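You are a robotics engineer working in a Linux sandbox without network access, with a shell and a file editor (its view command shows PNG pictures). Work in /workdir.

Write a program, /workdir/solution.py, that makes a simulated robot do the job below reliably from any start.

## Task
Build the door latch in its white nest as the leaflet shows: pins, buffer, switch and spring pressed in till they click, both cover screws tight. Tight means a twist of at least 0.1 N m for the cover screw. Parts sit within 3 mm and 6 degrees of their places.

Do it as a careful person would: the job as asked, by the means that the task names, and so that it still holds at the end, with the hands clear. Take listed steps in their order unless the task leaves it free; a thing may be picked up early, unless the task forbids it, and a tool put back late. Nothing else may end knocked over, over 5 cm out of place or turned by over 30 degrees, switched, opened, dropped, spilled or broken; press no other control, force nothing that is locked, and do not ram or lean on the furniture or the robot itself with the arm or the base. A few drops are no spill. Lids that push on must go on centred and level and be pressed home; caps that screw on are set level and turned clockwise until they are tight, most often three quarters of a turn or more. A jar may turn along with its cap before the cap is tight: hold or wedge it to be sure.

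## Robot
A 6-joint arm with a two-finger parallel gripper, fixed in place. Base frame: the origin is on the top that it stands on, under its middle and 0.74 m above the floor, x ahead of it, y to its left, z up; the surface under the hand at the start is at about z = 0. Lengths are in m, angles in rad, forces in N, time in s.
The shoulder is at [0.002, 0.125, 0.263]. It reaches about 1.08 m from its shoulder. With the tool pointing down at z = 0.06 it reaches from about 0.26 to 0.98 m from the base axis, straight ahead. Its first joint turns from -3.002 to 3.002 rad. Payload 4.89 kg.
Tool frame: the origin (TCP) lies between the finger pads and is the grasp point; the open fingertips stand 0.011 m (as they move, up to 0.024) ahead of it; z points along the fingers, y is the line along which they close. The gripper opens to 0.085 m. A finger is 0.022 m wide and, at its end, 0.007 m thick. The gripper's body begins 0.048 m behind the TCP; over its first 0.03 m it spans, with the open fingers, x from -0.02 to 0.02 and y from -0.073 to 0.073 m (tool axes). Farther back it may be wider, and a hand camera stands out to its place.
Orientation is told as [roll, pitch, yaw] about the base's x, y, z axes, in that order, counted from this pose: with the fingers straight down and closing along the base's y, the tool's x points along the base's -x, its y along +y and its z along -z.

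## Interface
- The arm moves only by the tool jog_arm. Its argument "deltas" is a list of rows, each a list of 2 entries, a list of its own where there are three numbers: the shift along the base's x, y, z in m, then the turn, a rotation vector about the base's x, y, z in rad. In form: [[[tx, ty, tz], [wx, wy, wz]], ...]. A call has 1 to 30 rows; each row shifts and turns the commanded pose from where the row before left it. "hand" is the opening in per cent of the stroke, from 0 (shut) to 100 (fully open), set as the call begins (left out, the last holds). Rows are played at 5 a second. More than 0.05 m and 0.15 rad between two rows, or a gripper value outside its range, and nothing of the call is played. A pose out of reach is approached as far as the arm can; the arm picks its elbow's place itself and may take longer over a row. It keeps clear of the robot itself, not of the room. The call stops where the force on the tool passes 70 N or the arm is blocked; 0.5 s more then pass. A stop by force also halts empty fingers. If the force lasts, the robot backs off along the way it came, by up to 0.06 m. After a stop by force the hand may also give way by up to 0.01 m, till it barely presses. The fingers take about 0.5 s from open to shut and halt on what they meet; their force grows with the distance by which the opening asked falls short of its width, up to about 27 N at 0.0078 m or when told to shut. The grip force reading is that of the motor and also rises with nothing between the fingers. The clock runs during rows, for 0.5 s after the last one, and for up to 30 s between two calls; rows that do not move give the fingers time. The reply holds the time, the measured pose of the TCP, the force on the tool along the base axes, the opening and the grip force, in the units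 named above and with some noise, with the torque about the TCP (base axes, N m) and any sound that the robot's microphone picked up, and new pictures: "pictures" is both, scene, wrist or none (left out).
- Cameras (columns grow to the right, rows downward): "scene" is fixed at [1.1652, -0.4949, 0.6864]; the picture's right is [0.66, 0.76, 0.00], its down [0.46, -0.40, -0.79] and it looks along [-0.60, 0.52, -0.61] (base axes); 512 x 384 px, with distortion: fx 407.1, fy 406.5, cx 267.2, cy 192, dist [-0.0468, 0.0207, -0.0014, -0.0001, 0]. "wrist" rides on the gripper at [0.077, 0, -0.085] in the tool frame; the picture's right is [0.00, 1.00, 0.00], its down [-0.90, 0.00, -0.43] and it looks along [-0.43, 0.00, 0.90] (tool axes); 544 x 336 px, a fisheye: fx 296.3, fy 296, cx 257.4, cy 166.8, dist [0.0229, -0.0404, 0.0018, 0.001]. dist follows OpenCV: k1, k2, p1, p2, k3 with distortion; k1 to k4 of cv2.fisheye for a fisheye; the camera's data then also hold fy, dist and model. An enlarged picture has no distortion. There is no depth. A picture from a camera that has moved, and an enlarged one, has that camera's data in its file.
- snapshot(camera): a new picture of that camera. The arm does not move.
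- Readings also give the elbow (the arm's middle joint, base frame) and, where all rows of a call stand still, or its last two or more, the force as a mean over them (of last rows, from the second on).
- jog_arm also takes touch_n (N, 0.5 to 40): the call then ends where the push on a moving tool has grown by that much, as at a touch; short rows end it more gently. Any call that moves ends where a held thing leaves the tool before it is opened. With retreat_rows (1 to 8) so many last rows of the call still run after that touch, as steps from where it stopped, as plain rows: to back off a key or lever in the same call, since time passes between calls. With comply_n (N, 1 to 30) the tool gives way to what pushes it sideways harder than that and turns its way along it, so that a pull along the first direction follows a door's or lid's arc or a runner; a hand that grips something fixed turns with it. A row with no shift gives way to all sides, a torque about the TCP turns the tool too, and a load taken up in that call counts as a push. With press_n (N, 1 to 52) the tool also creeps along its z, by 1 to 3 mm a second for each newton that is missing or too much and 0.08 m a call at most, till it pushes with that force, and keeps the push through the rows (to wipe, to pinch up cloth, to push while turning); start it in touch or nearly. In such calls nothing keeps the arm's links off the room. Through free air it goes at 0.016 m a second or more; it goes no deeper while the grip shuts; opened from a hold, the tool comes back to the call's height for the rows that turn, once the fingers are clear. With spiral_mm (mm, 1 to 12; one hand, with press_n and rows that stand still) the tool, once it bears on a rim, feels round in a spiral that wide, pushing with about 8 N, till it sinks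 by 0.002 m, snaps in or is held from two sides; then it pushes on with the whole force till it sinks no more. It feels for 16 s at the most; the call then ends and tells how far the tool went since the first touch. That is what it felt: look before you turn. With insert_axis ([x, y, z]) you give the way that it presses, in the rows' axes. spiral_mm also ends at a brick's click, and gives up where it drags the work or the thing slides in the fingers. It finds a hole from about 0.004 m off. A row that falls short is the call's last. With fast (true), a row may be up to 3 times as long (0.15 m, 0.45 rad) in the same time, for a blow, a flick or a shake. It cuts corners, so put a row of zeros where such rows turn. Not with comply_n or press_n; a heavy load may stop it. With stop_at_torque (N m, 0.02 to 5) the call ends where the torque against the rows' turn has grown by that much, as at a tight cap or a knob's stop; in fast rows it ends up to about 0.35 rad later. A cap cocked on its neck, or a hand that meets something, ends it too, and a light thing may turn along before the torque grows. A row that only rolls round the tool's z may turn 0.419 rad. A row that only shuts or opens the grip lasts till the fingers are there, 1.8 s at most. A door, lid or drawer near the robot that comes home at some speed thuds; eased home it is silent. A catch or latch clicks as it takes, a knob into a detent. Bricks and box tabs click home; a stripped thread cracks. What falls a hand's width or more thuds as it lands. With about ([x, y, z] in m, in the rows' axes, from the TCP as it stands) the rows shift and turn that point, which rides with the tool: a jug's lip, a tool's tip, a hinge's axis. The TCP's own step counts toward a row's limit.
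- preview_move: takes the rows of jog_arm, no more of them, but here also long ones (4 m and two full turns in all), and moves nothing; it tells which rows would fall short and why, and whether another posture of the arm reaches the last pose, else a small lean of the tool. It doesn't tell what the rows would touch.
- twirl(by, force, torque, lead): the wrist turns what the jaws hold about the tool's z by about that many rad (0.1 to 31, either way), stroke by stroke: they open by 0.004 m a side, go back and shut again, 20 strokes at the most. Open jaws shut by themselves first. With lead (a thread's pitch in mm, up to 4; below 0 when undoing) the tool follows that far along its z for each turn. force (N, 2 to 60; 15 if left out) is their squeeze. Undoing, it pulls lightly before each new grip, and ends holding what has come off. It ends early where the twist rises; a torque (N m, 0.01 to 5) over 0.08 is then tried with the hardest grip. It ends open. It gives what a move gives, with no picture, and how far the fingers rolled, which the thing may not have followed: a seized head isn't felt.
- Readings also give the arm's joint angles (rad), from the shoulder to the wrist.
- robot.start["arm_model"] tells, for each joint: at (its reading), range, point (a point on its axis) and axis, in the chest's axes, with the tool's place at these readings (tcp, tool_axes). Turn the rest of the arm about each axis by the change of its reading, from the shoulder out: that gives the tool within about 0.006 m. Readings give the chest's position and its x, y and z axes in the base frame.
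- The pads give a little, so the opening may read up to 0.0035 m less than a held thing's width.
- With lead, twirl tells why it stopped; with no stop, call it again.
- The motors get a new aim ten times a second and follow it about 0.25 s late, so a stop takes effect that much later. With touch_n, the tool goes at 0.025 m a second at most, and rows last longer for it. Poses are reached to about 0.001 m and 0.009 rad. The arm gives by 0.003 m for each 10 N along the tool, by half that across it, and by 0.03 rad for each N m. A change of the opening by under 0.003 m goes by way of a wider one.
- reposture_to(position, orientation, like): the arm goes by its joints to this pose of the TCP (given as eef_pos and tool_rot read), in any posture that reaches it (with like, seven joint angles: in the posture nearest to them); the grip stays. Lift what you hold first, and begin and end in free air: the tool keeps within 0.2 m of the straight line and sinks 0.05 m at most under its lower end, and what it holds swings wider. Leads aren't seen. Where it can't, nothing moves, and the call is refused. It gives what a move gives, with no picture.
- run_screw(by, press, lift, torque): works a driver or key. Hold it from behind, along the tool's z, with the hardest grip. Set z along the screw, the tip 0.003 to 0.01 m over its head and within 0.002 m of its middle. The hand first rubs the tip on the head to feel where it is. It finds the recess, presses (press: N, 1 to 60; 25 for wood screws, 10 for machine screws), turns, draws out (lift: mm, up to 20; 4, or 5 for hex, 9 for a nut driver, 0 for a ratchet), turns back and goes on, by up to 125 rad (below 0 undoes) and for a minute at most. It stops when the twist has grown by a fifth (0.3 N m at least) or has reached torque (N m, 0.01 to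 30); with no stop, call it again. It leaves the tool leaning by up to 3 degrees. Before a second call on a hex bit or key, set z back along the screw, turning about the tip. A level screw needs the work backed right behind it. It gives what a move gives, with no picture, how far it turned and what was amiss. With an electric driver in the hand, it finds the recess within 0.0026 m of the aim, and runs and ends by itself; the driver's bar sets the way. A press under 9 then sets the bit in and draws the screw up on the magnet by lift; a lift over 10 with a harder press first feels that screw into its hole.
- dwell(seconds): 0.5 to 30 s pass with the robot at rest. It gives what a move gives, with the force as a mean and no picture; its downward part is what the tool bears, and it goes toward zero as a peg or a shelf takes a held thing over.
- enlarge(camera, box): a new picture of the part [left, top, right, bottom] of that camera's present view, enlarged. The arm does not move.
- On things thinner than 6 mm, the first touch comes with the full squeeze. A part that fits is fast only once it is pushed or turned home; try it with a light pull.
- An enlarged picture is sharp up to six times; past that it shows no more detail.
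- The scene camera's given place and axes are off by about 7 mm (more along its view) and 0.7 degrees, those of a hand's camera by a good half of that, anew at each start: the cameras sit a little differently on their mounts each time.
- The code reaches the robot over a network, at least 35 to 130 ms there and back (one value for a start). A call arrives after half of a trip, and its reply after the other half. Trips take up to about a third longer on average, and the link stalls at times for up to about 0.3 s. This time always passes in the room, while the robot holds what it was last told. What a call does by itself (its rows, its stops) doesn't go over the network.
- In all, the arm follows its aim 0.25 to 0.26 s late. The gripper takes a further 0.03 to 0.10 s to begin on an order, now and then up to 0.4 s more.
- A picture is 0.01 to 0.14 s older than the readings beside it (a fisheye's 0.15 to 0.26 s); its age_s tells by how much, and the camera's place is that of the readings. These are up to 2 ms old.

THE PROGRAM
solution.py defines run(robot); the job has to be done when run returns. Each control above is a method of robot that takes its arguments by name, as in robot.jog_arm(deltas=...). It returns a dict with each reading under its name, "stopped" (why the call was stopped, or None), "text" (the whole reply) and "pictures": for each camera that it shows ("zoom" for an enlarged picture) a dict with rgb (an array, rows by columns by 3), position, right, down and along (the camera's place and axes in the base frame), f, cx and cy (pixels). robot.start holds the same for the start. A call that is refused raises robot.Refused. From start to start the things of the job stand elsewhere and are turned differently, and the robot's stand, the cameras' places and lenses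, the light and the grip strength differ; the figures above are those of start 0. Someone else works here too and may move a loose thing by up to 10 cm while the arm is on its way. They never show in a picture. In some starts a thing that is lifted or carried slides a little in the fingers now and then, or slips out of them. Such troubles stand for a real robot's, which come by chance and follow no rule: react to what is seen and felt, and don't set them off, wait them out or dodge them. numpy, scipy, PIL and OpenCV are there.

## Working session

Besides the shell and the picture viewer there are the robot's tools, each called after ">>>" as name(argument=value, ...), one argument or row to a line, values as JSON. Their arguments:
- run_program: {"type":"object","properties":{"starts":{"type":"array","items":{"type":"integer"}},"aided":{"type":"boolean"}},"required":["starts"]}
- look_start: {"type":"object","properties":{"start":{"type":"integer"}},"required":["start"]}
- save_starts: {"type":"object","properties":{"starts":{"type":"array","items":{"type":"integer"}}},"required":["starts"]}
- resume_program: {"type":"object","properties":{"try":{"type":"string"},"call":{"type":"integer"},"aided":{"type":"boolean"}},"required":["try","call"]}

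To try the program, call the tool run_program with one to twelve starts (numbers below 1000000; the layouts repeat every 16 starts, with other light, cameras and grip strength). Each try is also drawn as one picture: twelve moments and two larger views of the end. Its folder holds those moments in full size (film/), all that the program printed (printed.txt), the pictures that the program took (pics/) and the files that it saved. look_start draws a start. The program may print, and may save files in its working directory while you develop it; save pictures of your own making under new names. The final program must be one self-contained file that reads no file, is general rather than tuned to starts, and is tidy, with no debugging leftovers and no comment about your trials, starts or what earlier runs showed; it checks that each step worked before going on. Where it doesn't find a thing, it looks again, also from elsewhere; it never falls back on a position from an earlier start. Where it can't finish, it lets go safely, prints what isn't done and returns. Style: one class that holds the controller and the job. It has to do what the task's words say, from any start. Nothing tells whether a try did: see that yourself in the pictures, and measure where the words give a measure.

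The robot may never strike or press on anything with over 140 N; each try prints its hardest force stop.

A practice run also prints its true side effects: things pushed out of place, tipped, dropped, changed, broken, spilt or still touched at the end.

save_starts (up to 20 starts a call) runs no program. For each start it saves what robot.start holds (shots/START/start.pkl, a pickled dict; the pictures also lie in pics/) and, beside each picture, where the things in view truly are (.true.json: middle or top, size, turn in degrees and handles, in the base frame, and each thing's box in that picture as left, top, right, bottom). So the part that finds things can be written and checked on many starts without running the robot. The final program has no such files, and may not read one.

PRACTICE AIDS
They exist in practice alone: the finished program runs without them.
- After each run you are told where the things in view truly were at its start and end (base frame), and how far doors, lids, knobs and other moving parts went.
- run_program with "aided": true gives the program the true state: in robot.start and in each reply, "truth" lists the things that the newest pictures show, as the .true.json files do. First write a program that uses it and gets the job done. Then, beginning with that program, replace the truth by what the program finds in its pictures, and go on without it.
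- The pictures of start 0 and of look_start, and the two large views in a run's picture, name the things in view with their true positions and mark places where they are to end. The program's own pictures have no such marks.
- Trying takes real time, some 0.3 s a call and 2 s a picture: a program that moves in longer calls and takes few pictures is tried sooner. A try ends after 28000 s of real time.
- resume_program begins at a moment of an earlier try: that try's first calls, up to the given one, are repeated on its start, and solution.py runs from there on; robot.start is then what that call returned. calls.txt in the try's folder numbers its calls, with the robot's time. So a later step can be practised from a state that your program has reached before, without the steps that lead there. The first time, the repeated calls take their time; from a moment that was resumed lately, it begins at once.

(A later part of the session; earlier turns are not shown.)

>>> run_program(
  starts=[147,148,149,150,151,152,153,154,155,156,157,158],
)

```text
start 147: the program ran to its end; ended at 1219 s after 577 calls; force stops 0; side effects: none; picture: runs/056_start147/film.png
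truly, at the start (base frame, m): latch frame middle [0.364, 0.047, 0.012], turned -175.0 degrees; latch claw middle [0.413, 0.166, 0.008], turned -23.0 degrees; latch pawl middle [0.15, 0.338, 0.008], turned -10.0 degrees; release lever middle [0.238, 0.303, 0.01], turned 52.0 degrees; latch cover middle [0.359, 0.342, 0.009], turned 27.0 degrees; pivot pin middle [0.552, 0.155, 0.015], turned 24.0 degrees; pivot pin middle [0.486, 0.451, 0.015], turned 134.0 degrees; rubber buffer middle [0.583, 0.399, 0.009], turned 121.0 degrees; micro switch middle [0.515, 0.376, 0.008], turned -60.0 degrees; pawl spring middle [0.741, 0.145, 0.007], turned -165.0 degrees; cover screw middle [0.788, 0.121, 0.008], turned 6.0 degrees; cover screw middle [0.581, 0.354, 0.008], turned -15.0 degrees
truly, at the end (base frame, m): latch frame middle [0.5, 0.27, 0.032], turned 0.0 degrees; latch claw middle [0.487, 0.262, 0.034], turned 1.0 degrees; latch pawl middle [0.523, 0.263, 0.034], turned -2.0 degrees; release lever middle [0.548, 0.269, 0.046], turned -1.0 degrees; latch cover middle [0.5, 0.279, 0.052], turned 0.0 degrees; pivot pin middle [0.474, 0.262, 0.035], turned -22.0 degrees; pivot pin middle [0.528, 0.28, 0.035], turned 119.0 degrees; pawl spring middle [0.543, 0.256, 0.028], turned 0.0 degrees; cover screw middle [0.448, 0.298, 0.042], turned 158.0 degrees; cover screw middle [0.552, 0.298, 0.042], turned 101.0 degrees; electric cross screwdriver middle [0.721, 0.413, 0.159], turned -18.0 degrees; way bar (green end pushed in: it drives in; red: o middle [0.72, 0.408, 0.109], slid to 0.005 (shut -0.005, open 0.005); electric cross screwdriver shaft middle [0.722, 0.412, 0.055], turned to 0.1 degrees (shut 0.0, open 360.0); tool block middle [0.722, 0.412, 0.035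], turned -18.0 degrees; leaflet middle [0.56, 0.601, 0.133], turned 0.0 degrees
truly, parts that move: way bar (green end pushed in: it drives in; red: o slides from -5 (shut) to 5 (open) mm: 5 at the start, 5 to 5 on the way, 5 at the end; electric cross screwdriver shaft turns from 0 (shut) to 360 (open) degrees: -0 at the start, -0 to 0.1 on the way, 0.1 at the end
The latch is built and both screws are tight.

start 148: the program ran to its end; ended at 932 s after 448 calls; force stops 0; side effects: none; picture: runs/056_start148/film.png
truly, at the start (base frame, m): latch frame middle [0.518, -0.095, 0.012], turned -51.0 degrees; latch claw middle [0.242, -0.088, 0.008], turned 0.0 degrees; latch pawl middle [0.453, 0.031, 0.008], turned 77.0 degrees; release lever middle [0.375, 0.151, 0.01], turned 168.0 degrees; latch cover middle [0.331, 0.041, 0.009], turned -77.0 degrees; pivot pin middle [0.616, -0.102, 0.015], turned 8.0 degrees; pivot pin middle [0.865, 0.121, 0.015], turned 40.0 degrees; rubber buffer middle [0.783, 0.094, 0.009], turned 110.0 degrees; micro switch middle [0.627, 0.198, 0.008], turned -44.0 degrees; pawl spring middle [0.721, -0.115, 0.007], turned 102.0 degrees; cover screw middle [0.742, 0.106, 0.008], turned -111.0 degrees; cover screw middle [0.946, 0.055, 0.008], turned 73.0 degrees
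truly, at the end (base frame, m): latch frame middle [0.6, 0.07, 0.032], turned 0.0 degrees; latch claw middle [0.587, 0.062, 0.034], turned 0.0 degrees; latch pawl middle [0.623, 0.063, 0.034], turned -1.0 degrees; release lever middle [0.649, 0.069, 0.046], turned -1.0 degrees; latch cover middle [0.6, 0.079, 0.052], turned 0.0 degrees; pivot pin middle [0.574, 0.062, 0.035], turned 8.0 degrees; pivot pin middle [0.628, 0.08, 0.035], turned 38.0 degrees; pawl spring middle [0.643, 0.056, 0.028], turned 0.0 degrees; cover screw middle [0.548, 0.098, 0.042], turned 4.0 degrees; cover screw middle [0.652, 0.098, 0.042], turned 113.0 degrees; leaflet middle [0.673, 0.376, 0.133], turned -14.0 degrees; electric cross screwdriver middle [0.958, 0.145, 0.159], turned 19.0 degrees; way bar (green end pushed in: it drives in; red: o middle [0.959, 0.14, 0.109], slid to 0.005 (shut -0.005, open 0.005); tool block middle [0.956, 0.145, 0.035], turned 19.0 degrees
truly, parts that move: way bar (green end pushed in: it drives in; red: o slides from -5 (shut) to 5 (open) mm: 5 at the start, 5 to 5 on the way, 5 at the end; electric cross screwdriver shaft turns from 0 (shut) to 360 (open) degrees: -0 at the start, -0 to 0.1 on the way, 0.1 at the end
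The latch is built and both screws are tight.

start 149: the program ran to its end; ended at 917 s after 424 calls; force stops 0; side effects: none; picture: runs/056_start149/film.png
truly, at the start (base frame, m): latch frame middle [0.296, -0.421, 0.012], turned -102.0 degrees; latch claw middle [0.269, -0.28, 0.008], turned -116.0 degrees; latch pawl middle [0.236, -0.084, 0.008], turned -139.0 degrees; release lever middle [0.272, -0.183, 0.01], turned -129.0 degrees; latch cover middle [0.499, -0.168, 0.009], turned 131.0 degrees; pivot pin middle [0.367, -0.292, 0.015], turned -100.0 degrees; pivot pin middle [0.605, -0.351, 0.015], turned -110.0 degrees; rubber buffer middle [0.398, -0.463, 0.009], turned -171.0 degrees; micro switch middle [0.398, -0.603, 0.008], turned -124.0 degrees; pawl spring middle [0.624, -0.293, 0.007], turned 100.0 degrees; cover screw middle [0.61, -0.31, 0.008], turned 165.0 degrees; cover screw middle [0.706, -0.491, 0.008], turned 93.0 degrees; electric cross screwdriver middle [0.772, -0.418, 0.159], turned -18.0 degrees
truly, at the end (base frame, m): latch frame middle [0.439, -0.269, 0.032], turned -45.0 degrees; latch claw middle [0.424, -0.265, 0.034], turned -43.0 degrees; latch pawl middle [0.45, -0.291, 0.034], turned -43.0 degrees; release lever middle [0.474, -0.303, 0.046], turned -42.0 degrees; latch cover middle [0.445, -0.263, 0.052], turned -46.0 degrees; pivot pin middle [0.465, -0.281, 0.035], turned 171.0 degrees; pivot pin middle [0.415, -0.256, 0.035], turned -152.0 degrees; pawl spring middle [0.459, -0.309, 0.028], turned -46.0 degrees; cover screw middle [0.422, -0.212, 0.042], turned -115.0 degrees; cover screw middle [0.495, -0.286, 0.042], turned 146.0 degrees; leaflet middle [0.636, 0.011, 0.133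], turned -45.0 degrees; electric cross screwdriver middle [0.775, -0.415, 0.159], turned -19.0 degrees; way bar (green end pushed in: it drives in; red: o middle [0.773, -0.42, 0.109], slid to 0.005 (shut -0.005, open 0.005); electric cross screwdriver shaft middle [0.774, -0.416, 0.055], turned to 0.0 degrees (shut 0.0, open 360.0); tool block middle [0.773, -0.416, 0.035], turned -18.0 degrees
truly, parts that move: way bar (green end pushed in: it drives in; red: o slides from -5 (shut) to 5 (open) mm: 5 at the start, 5 to 5 on the way, 5 at the end; electric cross screwdriver shaft turns from 0 (shut) to 360 (open) degrees: -0 at the start, -0 to -0 on the way, 0 at the end
The latch is built and both screws are tight.

start 150: the program ran to its end; ended at 1114 s after 527 calls; force stops 0; side effects: none; picture: runs/056_start150/film.png
truly, at the start (base frame, m): latch frame middle [0.34, 0.16, 0.012], turned -4.0 degrees; latch claw middle [0.469, 0.081, 0.008], turned -41.0 degrees; latch pawl middle [0.158, 0.249, 0.008], turned -105.0 degrees; release lever middle [0.392, 0.276, 0.01], turned -109.0 degrees; latch cover middle [0.389, 0.425, 0.009], turned 109.0 degrees; pivot pin middle [0.884, 0.281, 0.015], turned 41.0 degrees; pivot pin middle [0.659, 0.194, 0.015], turned 132.0 degrees; rubber buffer middle [0.678, 0.101, 0.009], turned -107.0 degrees; micro switch middle [0.555, 0.374, 0.008], turned -136.0 degrees; pawl spring middle [0.951, 0.106, 0.007], turned 130.0 degrees; cover screw middle [0.525, 0.09, 0.008], turned 169.0 degrees; leaflet middle [0.711, 0.513, 0.133], turned 2.0 degrees; electric cross screwdriver middle [0.835, 0.349, 0.159], turned -8.0 degrees
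truly, at the end (base frame, m): latch frame middle [0.55, 0.22, 0.032], turned 0.0 degrees; latch claw middle [0.537, 0.212, 0.034], turned 0.0 degrees; latch pawl middle [0.573, 0.213, 0.034], turned -2.0 degrees; release lever middle [0.598, 0.219, 0.046], turned -2.0 degrees; latch cover middle [0.55, 0.229, 0.052], turned 0.0 degrees; pivot pin middle [0.524, 0.212, 0.035], turned -123.0 degrees; pivot pin middle [0.578, 0.23, 0.035], turned 177.0 degrees; pawl spring middle [0.593, 0.206, 0.028], turned 0.0 degrees; cover screw middle [0.498, 0.248, 0.042], turned -48.0 degrees; cover screw middle [0.602, 0.248, 0.042], turned 125.0 degrees; electric cross screwdriver middle [0.833, 0.352, 0.159], turned -8.0 degrees; way bar (green end pushed in: it drives in; red: o middle [0.833, 0.346, 0.109], slid to 0.005 (shut -0.005, open 0.005); leaflet middle [0.711, 0.513, 0.133], turned 2.0 degrees; tool block middle [0.834, 0.35, 0.035], turned -8.0 degrees
truly, parts that move: way bar (green end pushed in: it drives in; red: o slides from -5 (shut) to 5 (open) mm: 5 at the start, 5 to 5 on the way, 5 at the end; electric cross screwdriver shaft turns from 0 (shut) to 360 (open) degrees: -0 at the start, -0 to 0.1 on the way, 0.1 at the end
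The latch is built and both screws are tight.

start 151: the program ran to its end; ended at 993 s after 450 calls; force stops 0; side effects: none; picture: runs/056_start151/film.png
truly, at the start (base frame, m): latch frame middle [0.341, 0.017, 0.012], turned 60.0 degrees; latch claw middle [0.319, 0.24, 0.008], turned -106.0 degrees; latch pawl middle [0.574, 0.233, 0.008], turned -81.0 degrees; release lever middle [0.407, 0.149, 0.01], turned -157.0 degrees; latch cover middle [0.723, 0.225, 0.009], turned -57.0 degrees; pivot pin middle [0.809, 0.202, 0.015], turned 161.0 degrees; pivot pin middle [0.668, -0.029, 0.015], turned 110.0 degrees; rubber buffer middle [0.751, -0.046, 0.009], turned 69.0 degrees; micro switch middle [0.522, 0.009, 0.008], turned -136.0 degrees; pawl spring middle [0.73, 0.098, 0.007], turned 114.0 degrees; leaflet middle [0.631, 0.447, 0.133], turned -4.0 degrees
truly, at the end (base frame, m): latch frame middle [0.6, 0.12, 0.032], turned 0.0 degrees; latch claw middle [0.587, 0.112, 0.034], turned 0.0 degrees; latch pawl middle [0.623, 0.113, 0.034], turned -1.0 degrees; release lever middle [0.649, 0.118, 0.046], turned -2.0 degrees; latch cover middle [0.6, 0.129, 0.052], turned 0.0 degrees; pivot pin middle [0.628, 0.13, 0.035], turned 163.0 degrees; pivot pin middle [0.574, 0.112, 0.035], turned 96.0 degrees; pawl spring middle [0.643, 0.106, 0.028], turned 0.0 degrees; cover screw middle [0.652, 0.148, 0.042], turned -134.0 degrees; cover screw middle [0.548, 0.148, 0.042], turned -58.0 degrees; leaflet middle [0.631, 0.447, 0.133], turned -4.0 degrees; electric cross screwdriver middle [0.931, 0.226, 0.159], turned 14.0 degrees; way bar (green end pushed in: it drives in; red: o middle [0.932, 0.221, 0.109], slid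 to 0.005 (shut -0.005, open 0.005); tool block middle [0.93, 0.226, 0.035], turned 15.0 degrees
truly, parts that move: way bar (green end pushed in: it drives in; red: o slides from -5 (shut) to 5 (open) mm: 5 at the start, 5 to 5 on the way, 5 at the end; electric cross screwdriver shaft turns from 0 (shut) to 360 (open) degrees: -0 at the start, -0 to 0.1 on the way, 0.1 at the end
The latch is built and both screws are tight.

start 152: the program ran to its end; ended at 1099 s after 478 calls; force stops 0; side effects: none; picture: runs/056_start152/film.png
truly, at the start (base frame, m): latch frame middle [0.349, -0.62, 0.012], turned 105.0 degrees; latch claw middle [0.161, -0.954, 0.008], turned 105.0 degrees; latch pawl middle [0.213, -0.801, 0.008], turned 175.0 degrees; release lever middle [0.311, -0.836, 0.01], turned 11.0 degrees; latch cover middle [0.137, -0.496, 0.009], turned 42.0 degrees; pivot pin middle [0.413, -0.466, 0.015], turned 10.0 degrees; pivot pin middle [0.367, -0.389, 0.015], turned -6.0 degrees; rubber buffer middle [0.187, -0.357, 0.009], turned -160.0 degrees; micro switch middle [0.455, -0.526, 0.008], turned -12.0 degrees; pawl spring middle [0.345, -0.495, 0.007], turned -155.0 degrees; cover screw middle [0.298, -0.229, 0.008], turned -15.0 degrees; cover screw middle [0.383, -0.499, 0.008], turned -35.0 degrees; leaflet middle [-0.136, -0.59, 0.133], turned 91.0 degrees; electric cross screwdriver middle [0.081, -0.318, 0.159], turned 68.0 degrees; way bar (green end pushed in: it drives in; red: o middle [0.085, -0.32, 0.109], slid to 0.005 (shut -0.005, open 0.005); electric cross screwdriver shaft middle [0.08, -0.318, 0.055], turned to -0.0 degrees (shut 0.0, open 360.0)
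truly, at the end (base frame, m): latch frame middle [0.23, -0.6, 0.032], turned 90.0 degrees; latch claw middle [0.239, -0.613, 0.034], turned 88.0 degrees; latch pawl middle [0.237, -0.576, 0.034], turned 91.0 degrees; release lever middle [0.231, -0.551, 0.046], turned 91.0 degrees; latch cover middle [0.221, -0.6, 0.052], turned 90.0 degrees; pivot pin middle [0.238, -0.626, 0.035], turned -64.0 degrees; pivot pin middle [0.22, -0.572, 0.035], turned -36.0 degrees; pawl spring middle [0.244, -0.557, 0.028], turned 90.0 degrees; cover screw middle [0.202, -0.548, 0.042], turned 99.0 degrees; cover screw middle [0.202, -0.652, 0.042], turned 75.0 degrees; electric cross screwdriver middle [0.081, -0.318, 0.159], turned 68.0 degrees; way bar (green end pushed in: it drives in; red: o middle [0.086, -0.319, 0.109], slid to 0.005 (shut -0.005, open 0.005); electric cross screwdriver shaft middle [0.081, -0.317, 0.055], turned to 0.1 degrees (shut 0.0, open 360.0); tool block middle [0.081, -0.316, 0.035], turned 68.0 degrees; leaflet middle [-0.136, -0.59, 0.133], turned 91.0 degrees
truly, parts that move: way bar (green end pushed in: it drives in; red: o slides from -5 (shut) to 5 (open) mm: 5 at the start, 5 to 5 on the way, 5 at the end; electric cross screwdriver shaft turns from 0 (shut) to 360 (open) degrees: -0 at the start, -0 to 0.1 on the way, 0.1 at the end
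The latch is built and both screws are tight.

start 153: the program ran to its end; ended at 1011 s after 468 calls; force stops 0; side effects: none; picture: runs/056_start153/film.png
truly, at the start (base frame, m): latch frame middle [0.487, 0.103, 0.012], turned -91.0 degrees; latch claw middle [0.146, 0.217, 0.008], turned -167.0 degrees; latch pawl middle [0.367, 0.187, 0.008], turned 71.0 degrees; release lever middle [0.439, 0.42, 0.01], turned -88.0 degrees; latch cover middle [0.371, 0.3, 0.009], turned -88.0 degrees; pivot pin middle [0.571, 0.179, 0.015], turned -85.0 degrees; pivot pin middle [0.692, 0.042, 0.015], turned 165.0 degrees; rubber buffer middle [0.604, 0.216, 0.009], turned 76.0 degrees; micro switch middle [0.524, 0.396, 0.008], turned 56.0 degrees; pawl spring middle [0.617, 0.271, 0.006], turned -180.0 degrees; cover screw middle [0.659, 0.369, 0.008], turned 110.0 degrees; cover screw middle [0.758, 0.145, 0.008], turned -119.0 degrees
truly, at the end (base frame, m): latch frame middle [0.5, 0.27, 0.032], turned 0.0 degrees; latch claw middle [0.487, 0.262, 0.034], turned 0.0 degrees; latch pawl middle [0.523, 0.263, 0.034], turned -2.0 degrees; release lever middle [0.549, 0.269, 0.046], turned -1.0 degrees; latch cover middle [0.5, 0.279, 0.052], turned 0.0 degrees; pivot pin middle [0.528, 0.28, 0.035], turned -72.0 degrees; pivot pin middle [0.474, 0.262, 0.035], turned 137.0 degrees; pawl spring middle [0.543, 0.256, 0.028], turned 1.0 degrees; cover screw middle [0.448, 0.298, 0.042], turned -109.0 degrees; cover screw middle [0.552, 0.298, 0.042], turned 25.0 degrees; electric cross screwdriver middle [0.742, 0.39, 0.159], turned -8.0 degrees; way bar (green end pushed in: it drives in; red: o middle [0.74, 0.385, 0.109],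 slid to 0.005 (shut -0.005, open 0.005); electric cross screwdriver shaft middle [0.74, 0.39, 0.055], turned to 0.0 degrees (shut 0.0, open 360.0); tool block middle [0.74, 0.389, 0.035], turned -8.0 degrees; leaflet middle [0.512, 0.6, 0.133], turned 2.0 degrees
truly, parts that move: way bar (green end pushed in: it drives in; red: o slides from -5 (shut) to 5 (open) mm: 5 at the start, 5 to 5 on the way, 5 at the end; electric cross screwdriver shaft turns from 0 (shut) to 360 (open) degrees: -0 at the start, -0 to -0 on the way, 0 at the end
The latch is built and both screws are tight.

start 154: the program ran to its end; ended at 1002 s after 453 calls; force stops 0; side effects: none; picture: runs/056_start154/film.png
truly, at the start (base frame, m): latch frame middle [0.109, 0.399, 0.012], turned -57.0 degrees; latch claw middle [-0.093, 0.48, 0.008], turned -25.0 degrees; latch pawl middle [0.029, 0.549, 0.008], turned 165.0 degrees; release lever middle [0.208, 0.246, 0.01], turned 94.0 degrees; latch cover middle [0.124, 0.709, 0.009], turned 17.0 degrees; pivot pin middle [0.259, 0.705, 0.015], turned -33.0 degrees; pivot pin middle [0.061, 0.636, 0.015], turned 82.0 degrees; rubber buffer middle [0.437, 0.809, 0.008], turned 141.0 degrees; micro switch middle [0.3, 0.538, 0.008], turned 14.0 degrees; pawl spring middle [0.273, 0.475, 0.007], turned 118.0 degrees; cover screw middle [0.44, 0.619, 0.008], turned 42.0 degrees; cover screw middle [0.368, 0.714, 0.01], turned 65.0 degrees
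truly, at the end (base frame, m): latch frame middle [0.198, 0.58, 0.032], turned 45.0 degrees; latch claw middle [0.194, 0.565, 0.034], turned 44.0 degrees; latch pawl middle [0.219, 0.591, 0.034], turned 42.0 degrees; release lever middle [0.233, 0.613, 0.046], turned 43.0 degrees; latch cover middle [0.192, 0.586, 0.052], turned 44.0 degrees; pivot pin middle [0.185, 0.556, 0.035], turned -81.0 degrees; pivot pin middle [0.211, 0.607, 0.035], turned 68.0 degrees; pawl spring middle [0.238, 0.6, 0.028], turned 45.0 degrees; cover screw middle [0.215, 0.636, 0.042], turned -177.0 degrees; cover screw middle [0.141, 0.563, 0.042], turned -151.0 degrees; electric cross screwdriver middle [0.242, 0.846, 0.159], turned 27.0 degrees; way bar (green end pushed in: it drives in; red: o middle [0.244, 0.841, 0.109], slid to 0.005 (shut -0.005, open 0.005); tool block middle [0.243, 0.845, 0.035], turned 27.0 degrees; leaflet middle [-0.03, 0.825, 0.133], turned 41.0 degrees
truly, parts that move: way bar (green end pushed in: it drives in; red: o slides from -5 (shut) to 5 (open) mm: 5 at the start, 5 to 5 on the way, 5 at the end; electric cross screwdriver shaft turns from 0 (shut) to 360 (open) degrees: -0 at the start, -0 to -0 on the way, 0 at the end
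The latch is built and both screws are tight.

start 155: the program ran to its end; ended at 1685 s after 638 calls; force stops 0; side effects: none; picture: runs/056_start155/film.png
truly, at the start (base frame, m): latch frame middle [0.472, -0.793, 0.012], turned 37.0 degrees; latch claw middle [0.348, -0.749, 0.008], turned 19.0 degrees; latch pawl middle [0.347, -0.861, 0.008], turned 48.0 degrees; release lever middle [0.195, -0.74, 0.01], turned 27.0 degrees; latch cover middle [0.11, -0.674, 0.009], turned 38.0 degrees; pivot pin middle [0.248, -0.369, 0.015], turned -140.0 degrees; pivot pin middle [0.463, -0.663, 0.015], turned 27.0 degrees; rubber buffer middle [0.293, -0.529, 0.009], turned -177.0 degrees; micro switch middle [0.157, -0.358, 0.008], turned 45.0 degrees; pawl spring middle [0.111, -0.564, 0.007], turned -96.0 degrees; cover screw middle [0.203, -0.523, 0.005], turned 159.0 degrees; cover screw middle [0.147, -0.549, 0.008], turned -150.0 degrees; electric cross screwdriver middle [-0.014, -0.464, 0.159], turned 131.0 degrees; way bar (green end pushed in: it drives in; red: o middle [-0.01, -0.461, 0.108], slid to 0.005 (shut -0.005, open 0.005); electric cross screwdriver shaft middle [-0.014, -0.465, 0.055], turned to -0.0 degrees (shut 0.0, open 360.0); tool block middle [-0.015, -0.465, 0.035], turned 131.0 degrees
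truly, at the end (base frame, m): latch frame middle [0.233, -0.615, 0.032], turned 135.0 degrees; latch claw middle [0.248, -0.619, 0.034], turned 138.0 degrees; latch pawl middle [0.221, -0.594, 0.034], turned 134.0 degrees; release lever middle [0.199, -0.58, 0.046], turned 134.0 degrees; latch cover middle [0.227, -0.622, 0.052], turned 135.0 degrees; pivot pin middle [0.257, -0.628, 0.035], turned -142.0 degrees; pivot pin middle [0.206, -0.603, 0.035], turned 5.0 degrees; pawl spring middle [0.213, -0.575, 0.028], turned 135.0 degrees; cover screw middle [0.177, -0.598, 0.042], turned 157.0 degrees; cover screw middle [0.25, -0.672, 0.042], turned 173.0 degrees; electric cross screwdriver middle [-0.013, -0.462, 0.159], turned 131.0 degrees; way bar (green end pushed in: it drives in; red: o middle [-0.01, -0.459, 0.108], slid to 0.005 (shut -0.005, open 0.005); electric cross screwdriver shaft middle [-0.015, -0.463, 0.055], turned to 0.1 degrees (shut 0.0, open 360.0); tool block middle [-0.015, -0.464, 0.035], turned 131.0 degrees; leaflet middle [-0.095, -0.759, 0.133], turned 128.0 degrees
truly, parts that move: way bar (green end pushed in: it drives in; red: o slides from -5 (shut) to 5 (open) mm: 5 at the start, 5 to 5 on the way, 5 at the end; electric cross screwdriver shaft turns from 0 (shut) to 360 (open) degrees: -0 at the start, -0 to 0.1 on the way, 0.1 at the end
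The latch is built and both screws are tight.

start 156: the program ran to its end; ended at 969 s after 489 calls; force stops 0; side effects: none; picture: runs/056_start156/film.png
truly, at the start (base frame, m): latch frame middle [0.611, 0.113, 0.012], turned 5.0 degrees; latch claw middle [0.542, 0.409, 0.008], turned -85.0 degrees; latch pawl middle [0.413, 0.366, 0.008], turned -89.0 degrees; release lever middle [0.396, 0.176, 0.01], turned -26.0 degrees; latch cover middle [0.659, 0.362, 0.009], turned 20.0 degrees; pivot pin middle [0.579, 0.471, 0.015], turned 128.0 degrees; pivot pin middle [0.774, 0.133, 0.015], turned -123.0 degrees; rubber buffer middle [0.769, 0.089, 0.009], turned -3.0 degrees; micro switch middle [0.962, 0.203, 0.008], turned -54.0 degrees; pawl spring middle [0.791, 0.296, 0.007], turned -12.0 degrees; cover screw middle [0.756, 0.314, 0.008], turned -157.0 degrees; cover screw middle [0.943, 0.256, 0.008], turned 119.0 degrees
truly, at the end (base frame, m): latch frame middle [0.6, 0.27, 0.032], turned 0.0 degrees; latch claw middle [0.587, 0.262, 0.034], turned 1.0 degrees; latch pawl middle [0.623, 0.263, 0.034], turned -1.0 degrees; release lever middle [0.649, 0.269, 0.046], turned -1.0 degrees; latch cover middle [0.6, 0.279, 0.052], turned -1.0 degrees; pivot pin middle [0.628, 0.28, 0.035], turned 114.0 degrees; pivot pin middle [0.574, 0.262, 0.035], turned -168.0 degrees; pawl spring middle [0.643, 0.256, 0.028], turned 1.0 degrees; cover screw middle [0.548, 0.298, 0.042], turned -58.0 degrees; cover screw middle [0.652, 0.298, 0.042], turned -99.0 degrees; electric cross screwdriver middle [0.797, 0.406, 0.159], turned -7.0 degrees; way bar (green end pushed in: it drives in; red: o middle [0.796, 0.401, 0.109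], slid to 0.005 (shut -0.005, open 0.005); tool block middle [0.796, 0.405, 0.035], turned -7.0 degrees; leaflet middle [0.612, 0.612, 0.133], turned -3.0 degrees
truly, parts that move: way bar (green end pushed in: it drives in; red: o slides from -5 (shut) to 5 (open) mm: 5 at the start, 5 to 5 on the way, 5 at the end; electric cross screwdriver shaft turns from 0 (shut) to 360 (open) degrees: -0 at the start, -0 to -0 on the way, 0 at the end
The latch is built and both screws are tight.

start 157: the program ran to its end; ended at 1136 s after 499 calls; force stops 0; side effects: none; picture: runs/056_start157/film.png
truly, at the start (base frame, m): latch frame middle [0.594, 0.112, 0.012], turned 18.0 degrees; latch claw middle [0.364, 0.337, 0.008], turned -15.0 degrees; latch pawl middle [0.274, 0.287, 0.008], turned -35.0 degrees; release lever middle [0.257, 0.434, 0.01], turned 68.0 degrees; latch cover middle [0.412, 0.05, 0.009], turned -33.0 degrees; pivot pin middle [0.439, 0.352, 0.015], turned 146.0 degrees; pivot pin middle [0.53, 0.405, 0.015], turned 26.0 degrees; rubber buffer middle [0.518, 0.363, 0.009], turned -15.0 degrees; micro switch middle [0.921, 0.139, 0.008], turned 60.0 degrees; pawl spring middle [0.661, 0.258, 0.006], turned -90.0 degrees; cover screw middle [0.823, 0.139, 0.008], turned 178.0 degrees; cover screw middle [0.591, 0.436, 0.008], turned 161.0 degrees; leaflet middle [0.624, 0.62, 0.133], turned -3.0 degrees
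truly, at the end (base frame, m): latch frame middle [0.55, 0.27, 0.032], turned 0.0 degrees; latch claw middle [0.537, 0.262, 0.034], turned 1.0 degrees; latch pawl middle [0.573, 0.263, 0.034], turned -2.0 degrees; release lever middle [0.599, 0.268, 0.046], turned -2.0 degrees; latch cover middle [0.55, 0.279, 0.052], turned -1.0 degrees; pivot pin middle [0.524, 0.262, 0.035], turned 73.0 degrees; pivot pin middle [0.578, 0.28, 0.035], turned 8.0 degrees; pawl spring middle [0.593, 0.256, 0.028], turned 0.0 degrees; cover screw middle [0.498, 0.298, 0.042], turned -38.0 degrees; cover screw middle [0.602, 0.298, 0.042], turned -85.0 degrees; electric cross screwdriver middle [0.751, 0.334, 0.159], turned -11.0 degrees; way bar (green end pushed in: it drives in; red: o middle [0.75, 0.329, 0.109], slid to 0.005 (shut -0.005, open 0.005); electric cross screwdriver shaft middle [0.751, 0.334, 0.055], turned to 0.0 degrees (shut 0.0, open 360.0); tool block middle [0.751, 0.333, 0.035], turned -11.0 degrees; leaflet middle [0.624, 0.62, 0.133], turned -3.0 degrees
truly, parts that move: way bar (green end pushed in: it drives in; red: o slides from -5 (shut) to 5 (open) mm: 5 at the start, 5 to 5 on the way, 5 at the end; electric cross screwdriver shaft turns from 0 (shut) to 360 (open) degrees: -0 at the start, -0 to -0 on the way, 0 at the end
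The latch is built and both screws are tight.

start 158: the program ran to its end; ended at 1115 s after 491 calls; force stops 0; side effects: none; picture: runs/056_start158/film.png
truly, at the start (base frame, m): latch frame middle [0.554, 0.039, 0.012], turned 23.0 degrees; latch claw middle [0.24, 0.251, 0.008], turned 56.0 degrees; latch pawl middle [0.371, 0.451, 0.008], turned -51.0 degrees; release lever middle [0.656, 0.316, 0.01], turned 0.0 degrees; latch cover middle [0.435, 0.3, 0.009], turned 116.0 degrees; pivot pin middle [0.869, 0.118, 0.015], turned -74.0 degrees; pivot pin middle [0.838, 0.327, 0.015], turned -148.0 degrees; rubber buffer middle [0.736, 0.092, 0.009], turned 167.0 degrees; micro switch middle [0.789, 0.291, 0.008], turned 45.0 degrees; pawl spring middle [0.697, 0.104, 0.007], turned -145.0 degrees; cover screw middle [0.732, 0.329, 0.008], turned 33.0 degrees; cover screw middle [0.67, 0.134, 0.008], turned 169.0 degrees; leaflet middle [0.656, 0.495, 0.133], turned -3.0 degrees
truly, at the end (base frame, m): latch frame middle [0.6, 0.22, 0.032], turned 0.0 degrees; latch claw middle [0.587, 0.212, 0.034], turned 1.0 degrees; latch pawl middle [0.623, 0.213, 0.034], turned -2.0 degrees; release lever middle [0.648, 0.219, 0.046], turned -2.0 degrees; latch cover middle [0.6, 0.229, 0.052], turned 0.0 degrees; pivot pin middle [0.628, 0.23, 0.035], turned -150.0 degrees; pivot pin middle [0.574, 0.212, 0.035], turned 165.0 degrees; pawl spring middle [0.643, 0.206, 0.028], turned 0.0 degrees; cover screw middle [0.548, 0.248, 0.042], turned 156.0 degrees; cover screw middle [0.652, 0.248, 0.042], turned -37.0 degrees; leaflet middle [0.656, 0.495, 0.133], turned -3.0 degrees; electric cross screwdriver middle [0.929, 0.327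, 0.159], turned 7.0 degrees; way bar (green end pushed in: it drives in; red: o middle [0.929, 0.322, 0.109], slid to 0.005 (shut -0.005, open 0.005); electric cross screwdriver shaft middle [0.927, 0.327, 0.055], turned to 0.1 degrees (shut 0.0, open 360.0); tool block middle [0.927, 0.327, 0.035], turned 7.0 degrees
truly, parts that move: way bar (green end pushed in: it drives in; red: o slides from -5 (shut) to 5 (open) mm: 5 at the start, 5 to 5 on the way, 5 at the end; electric cross screwdriver shaft turns from 0 (shut) to 360 (open) degrees: -0 at the start, -0 to 0.1 on the way, 0.1 at the end
The latch is built and both screws are tight.
```

```bash
cd /workdir && cmp solution.py tmp/final_v5.py && echo same && wc -l solution.py && ls runs | tail -14 && ls runs/056_start155 && for d in runs/056_*; do echo $d $(wc -l < $d/calls.txt) "$(tail -3 $d/printed.txt | tr '\n' '|')"; done
```

```text
same
2204 solution.py
054_start138
055_start138
056_start147
056_start148
056_start149
056_start150
056_start151
056_start152
056_start153
056_start154
056_start155
056_start156
056_start157
056_start158
calls.txt
film
film.png
pics
printed.txt
solution.py
runs/056_start147 577 The latch is built and both screws are tight.|
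runs/056_start148 448 The latch is built and both screws are tight.|
runs/056_start149 424 The latch is built and both screws are tight.|
runs/056_start150 527 The latch is built and both screws are tight.|
runs/056_start151 450 The latch is built and both screws are tight.|
runs/056_start152 478 The latch is built and both screws are tight.|
runs/056_start153 468 The latch is built and both screws are tight.|
runs/056_start154 453 The latch is built and both screws are tight.|
runs/056_start155 638 The latch is built and both screws are tight.|
runs/056_start156 489 The latch is built and both screws are tight.|
runs/056_start157 499 The latch is built and both screws are tight.|
runs/056_start158 491 The latch is built and both screws are tight.|
```

View /workdir/runs/056_start155/film.png

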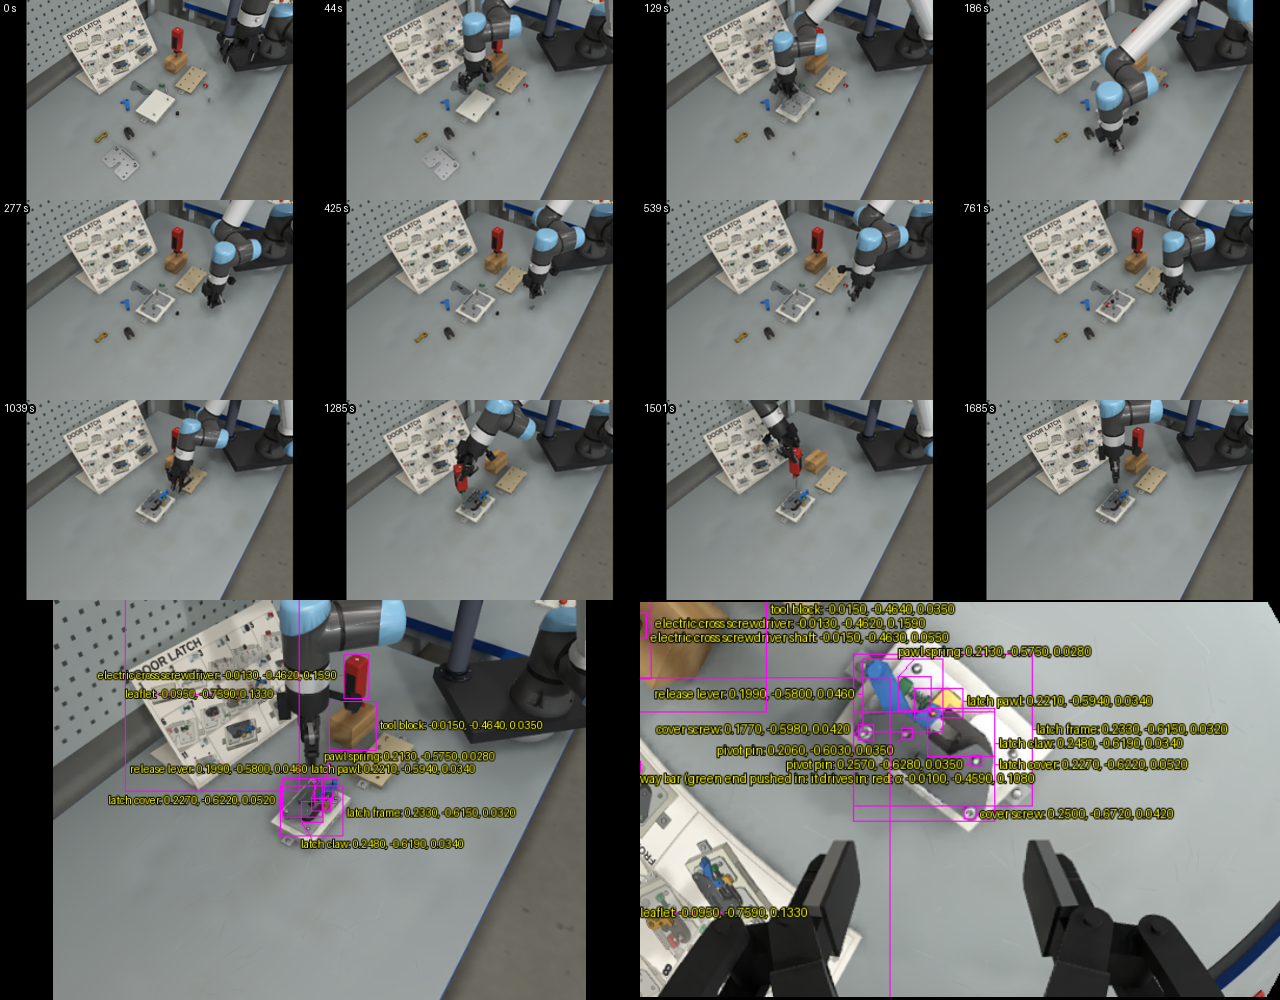

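```bash
cd /workdir && sed -n 1,6p runs/056_start155/calls.txt | cut -c1-260; echo ...; awk 'NR>=85 && NR<=235' runs/056_start155/calls.txt | cut -c1-170 | head -160
```

```text
1 1.4 s jog_arm
2 5.7 s jog_arm
3 5.9 s enlarge
4 9.6 s jog_arm
5 9.7 s enlarge
6 13.8 s jog_arm
...
85 225.1 s jog_arm
86 225.2 s enlarge
87 230.2 s jog_arm
88 230.3 s enlarge
89 238.2 s jog_arm
90 238.3 s enlarge
91 243.3 s jog_arm
92 243.4 s enlarge
93 260.0 s jog_arm
94 261.7 s jog_arm
95 261.8 s enlarge
96 263.5 s jog_arm
97 265.7 s jog_arm
98 266.9 s jog_arm
99 268.9 s jog_arm
100 270.3 s jog_arm
101 272.0 s jog_arm
102 276.9 s jog_arm
103 279.8 s jog_arm
104 281.2 s jog_arm
105 283.1 s jog_arm
106 285.2 s jog_arm
107 285.3 s enlarge
108 290.3 s jog_arm
109 290.4 s enlarge
110 318.8 s jog_arm
111 321.6 s jog_arm
112 321.7 s enlarge
113 323.4 s jog_arm
114 325.6 s jog_arm
115 327.0 s jog_arm
116 328.4 s jog_arm
117 329.6 s jog_arm
118 331.4 s jog_arm
119 337.3 s jog_arm
120 337.4 s enlarge
121 342.8 s jog_arm
122 342.9 s enlarge
123 350.7 s jog_arm
124 350.8 s enlarge
125 355.8 s jog_arm
126 355.9 s enlarge
127 379.1 s jog_arm
128 381.7 s jog_arm
129 381.8 s enlarge
130 383.5 s jog_arm
131 385.7 s jog_arm
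132 387.0 s jog_arm
133 388.6 s jog_arm
134 394.6 s jog_arm
135 396.2 s jog_arm
136 402.8 s jog_arm
137 405.4 s jog_arm
138 407.3 s jog_arm
139 410.9 s jog_arm
140 411.0 s enlarge
141 416.4 s jog_arm
142 416.5 s enlarge
143 424.6 s jog_arm
144 424.7 s enlarge
145 429.7 s jog_arm
146 429.8 s enlarge
147 453.4 s jog_arm
148 453.5 s enlarge
149 455.2 s jog_arm
150 457.4 s jog_arm
151 458.9 s jog_arm
152 460.3 s jog_arm
153 462.4 s jog_arm
154 464.2 s jog_arm
155 467.2 s jog_arm
156 467.3 s enlarge
157 472.7 s jog_arm
158 472.8 s enlarge
159 481.6 s jog_arm
160 481.7 s enlarge
161 486.8 s jog_arm
162 486.9 s enlarge
163 511.5 s jog_arm
164 511.6 s enlarge
165 513.3 s jog_arm
166 515.5 s jog_arm
167 517.0 s jog_arm
168 518.4 s jog_arm
169 520.0 s jog_arm
170 524.1 s jog_arm
171 526.8 s jog_arm
172 528.2 s jog_arm
173 530.0 s jog_arm
174 533.8 s jog_arm
175 533.9 s enlarge
176 538.9 s jog_arm
177 539.0 s enlarge
178 554.1 s jog_arm
179 554.3 s enlarge
180 555.9 s jog_arm
181 558.2 s jog_arm
182 559.4 s jog_arm
183 560.6 s jog_arm
184 562.0 s jog_arm
185 563.5 s jog_arm
186 565.3 s jog_arm
187 568.4 s jog_arm
188 568.5 s enlarge
189 571.6 s jog_arm
190 572.8 s jog_arm
191 574.1 s jog_arm
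192 575.3 s jog_arm
193 576.5 s jog_arm
194 577.7 s jog_arm
195 579.1 s jog_arm
196 581.0 s jog_arm
197 582.8 s jog_arm
198 582.9 s enlarge
199 586.0 s jog_arm
200 586.1 s enlarge
201 591.1 s jog_arm
202 591.2 s enlarge
203 605.5 s jog_arm
204 605.6 s enlarge
205 607.2 s jog_arm
206 609.5 s jog_arm
207 610.7 s jog_arm
208 612.1 s jog_arm
209 613.5 s jog_arm
210 615.2 s jog_arm
211 617.6 s jog_arm
212 617.7 s enlarge
213 619.4 s jog_arm
214 620.6 s jog_arm
215 621.9 s jog_arm
216 623.1 s jog_arm
217 624.3 s jog_arm
218 625.5 s jog_arm
219 626.8 s jog_arm
220 628.0 s jog_arm
221 629.2 s jog_arm
222 630.5 s jog_arm
223 631.7 s jog_arm
224 632.9 s jog_arm
225 634.1 s jog_arm
226 635.5 s jog_arm
227 637.0 s jog_arm
228 638.8 s jog_arm
229 638.9 s enlarge
230 642.1 s jog_arm
231 642.2 s enlarge
232 647.2 s jog_arm
233 647.3 s enlarge
234 656.7 s jog_arm
235 658.7 s jog_arm
```

```bash
cd /workdir && for d in runs/056_*; do echo "$d thud=$(grep -ci thud $d/calls.txt) left=$(grep -ciE 'left the|slid|slip' $d/calls.txt) click=$(grep -ci click $d/calls.txt) pics=$(ls $d/pics/*.png | wc -l)"; done; cat tmp/sheet.py
```

```text
runs/056_start147 thud=0 left=0 click=0 pics=107
runs/056_start148 thud=0 left=0 click=0 pics=90
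runs/056_start149 thud=0 left=0 click=0 pics=86
runs/056_start150 thud=0 left=0 click=0 pics=104
runs/056_start151 thud=0 left=0 click=0 pics=86
runs/056_start152 thud=0 left=0 click=0 pics=89
runs/056_start153 thud=0 left=0 click=0 pics=98
runs/056_start154 thud=0 left=0 click=0 pics=89
runs/056_start155 thud=0 left=0 click=0 pics=126
runs/056_start156 thud=0 left=0 click=0 pics=99
runs/056_start157 thud=0 left=0 click=0 pics=97
runs/056_start158 thud=0 left=0 click=0 pics=103
import sys,glob,os,cv2,numpy as np
run,lo,hi=sys.argv[1],int(sys.argv[2]),int(sys.argv[3]); cols=int(sys.argv[4]) if len(sys.argv)>4 else 11
fs=sorted(glob.glob(f'/workdir/runs/{run}/pics/*_zoom.png'),key=lambda f:int(os.path.basename(f).split('_')[0]))
ims=[]
for f in fs:
    n=int(os.path.basename(f).split('_')[0])
    if lo<=n<=hi:
        im=cv2.resize(cv2.imread(f),(1400//cols,)*2,interpolation=cv2.INTER_AREA); cv2.putText(im,str(n),(2,12),0,0.42,(0,255,255),1); ims.append(im)
while len(ims)%cols: ims.append(np.zeros_like(ims[0]))
cv2.imwrite(sys.argv[5] if len(sys.argv)>5 else '/workdir/tmp/a.png',np.vstack([np.hstack(ims[i:i+cols]) for i in range(0,len(ims),cols)]))
```

```bash
cd /workdir && python3 tmp/sheet.py 056_start155 0 700 12 /workdir/tmp/s155.png && python3 tmp/sheet.py 056_start147 0 700 12 /workdir/tmp/s147.png && python3 tmp/sheet.py 056_start150 0 700 12 /workdir/tmp/s150.png && ls -la tmp/s1*.png
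```

```text
-rw-r--r-- 1 agent agent 1749709 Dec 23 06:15 tmp/s147.png
-rw-r--r-- 1 agent agent 1745246 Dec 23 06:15 tmp/s150.png
-rw-r--r-- 1 agent agent 2253321 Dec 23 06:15 tmp/s155.png
```

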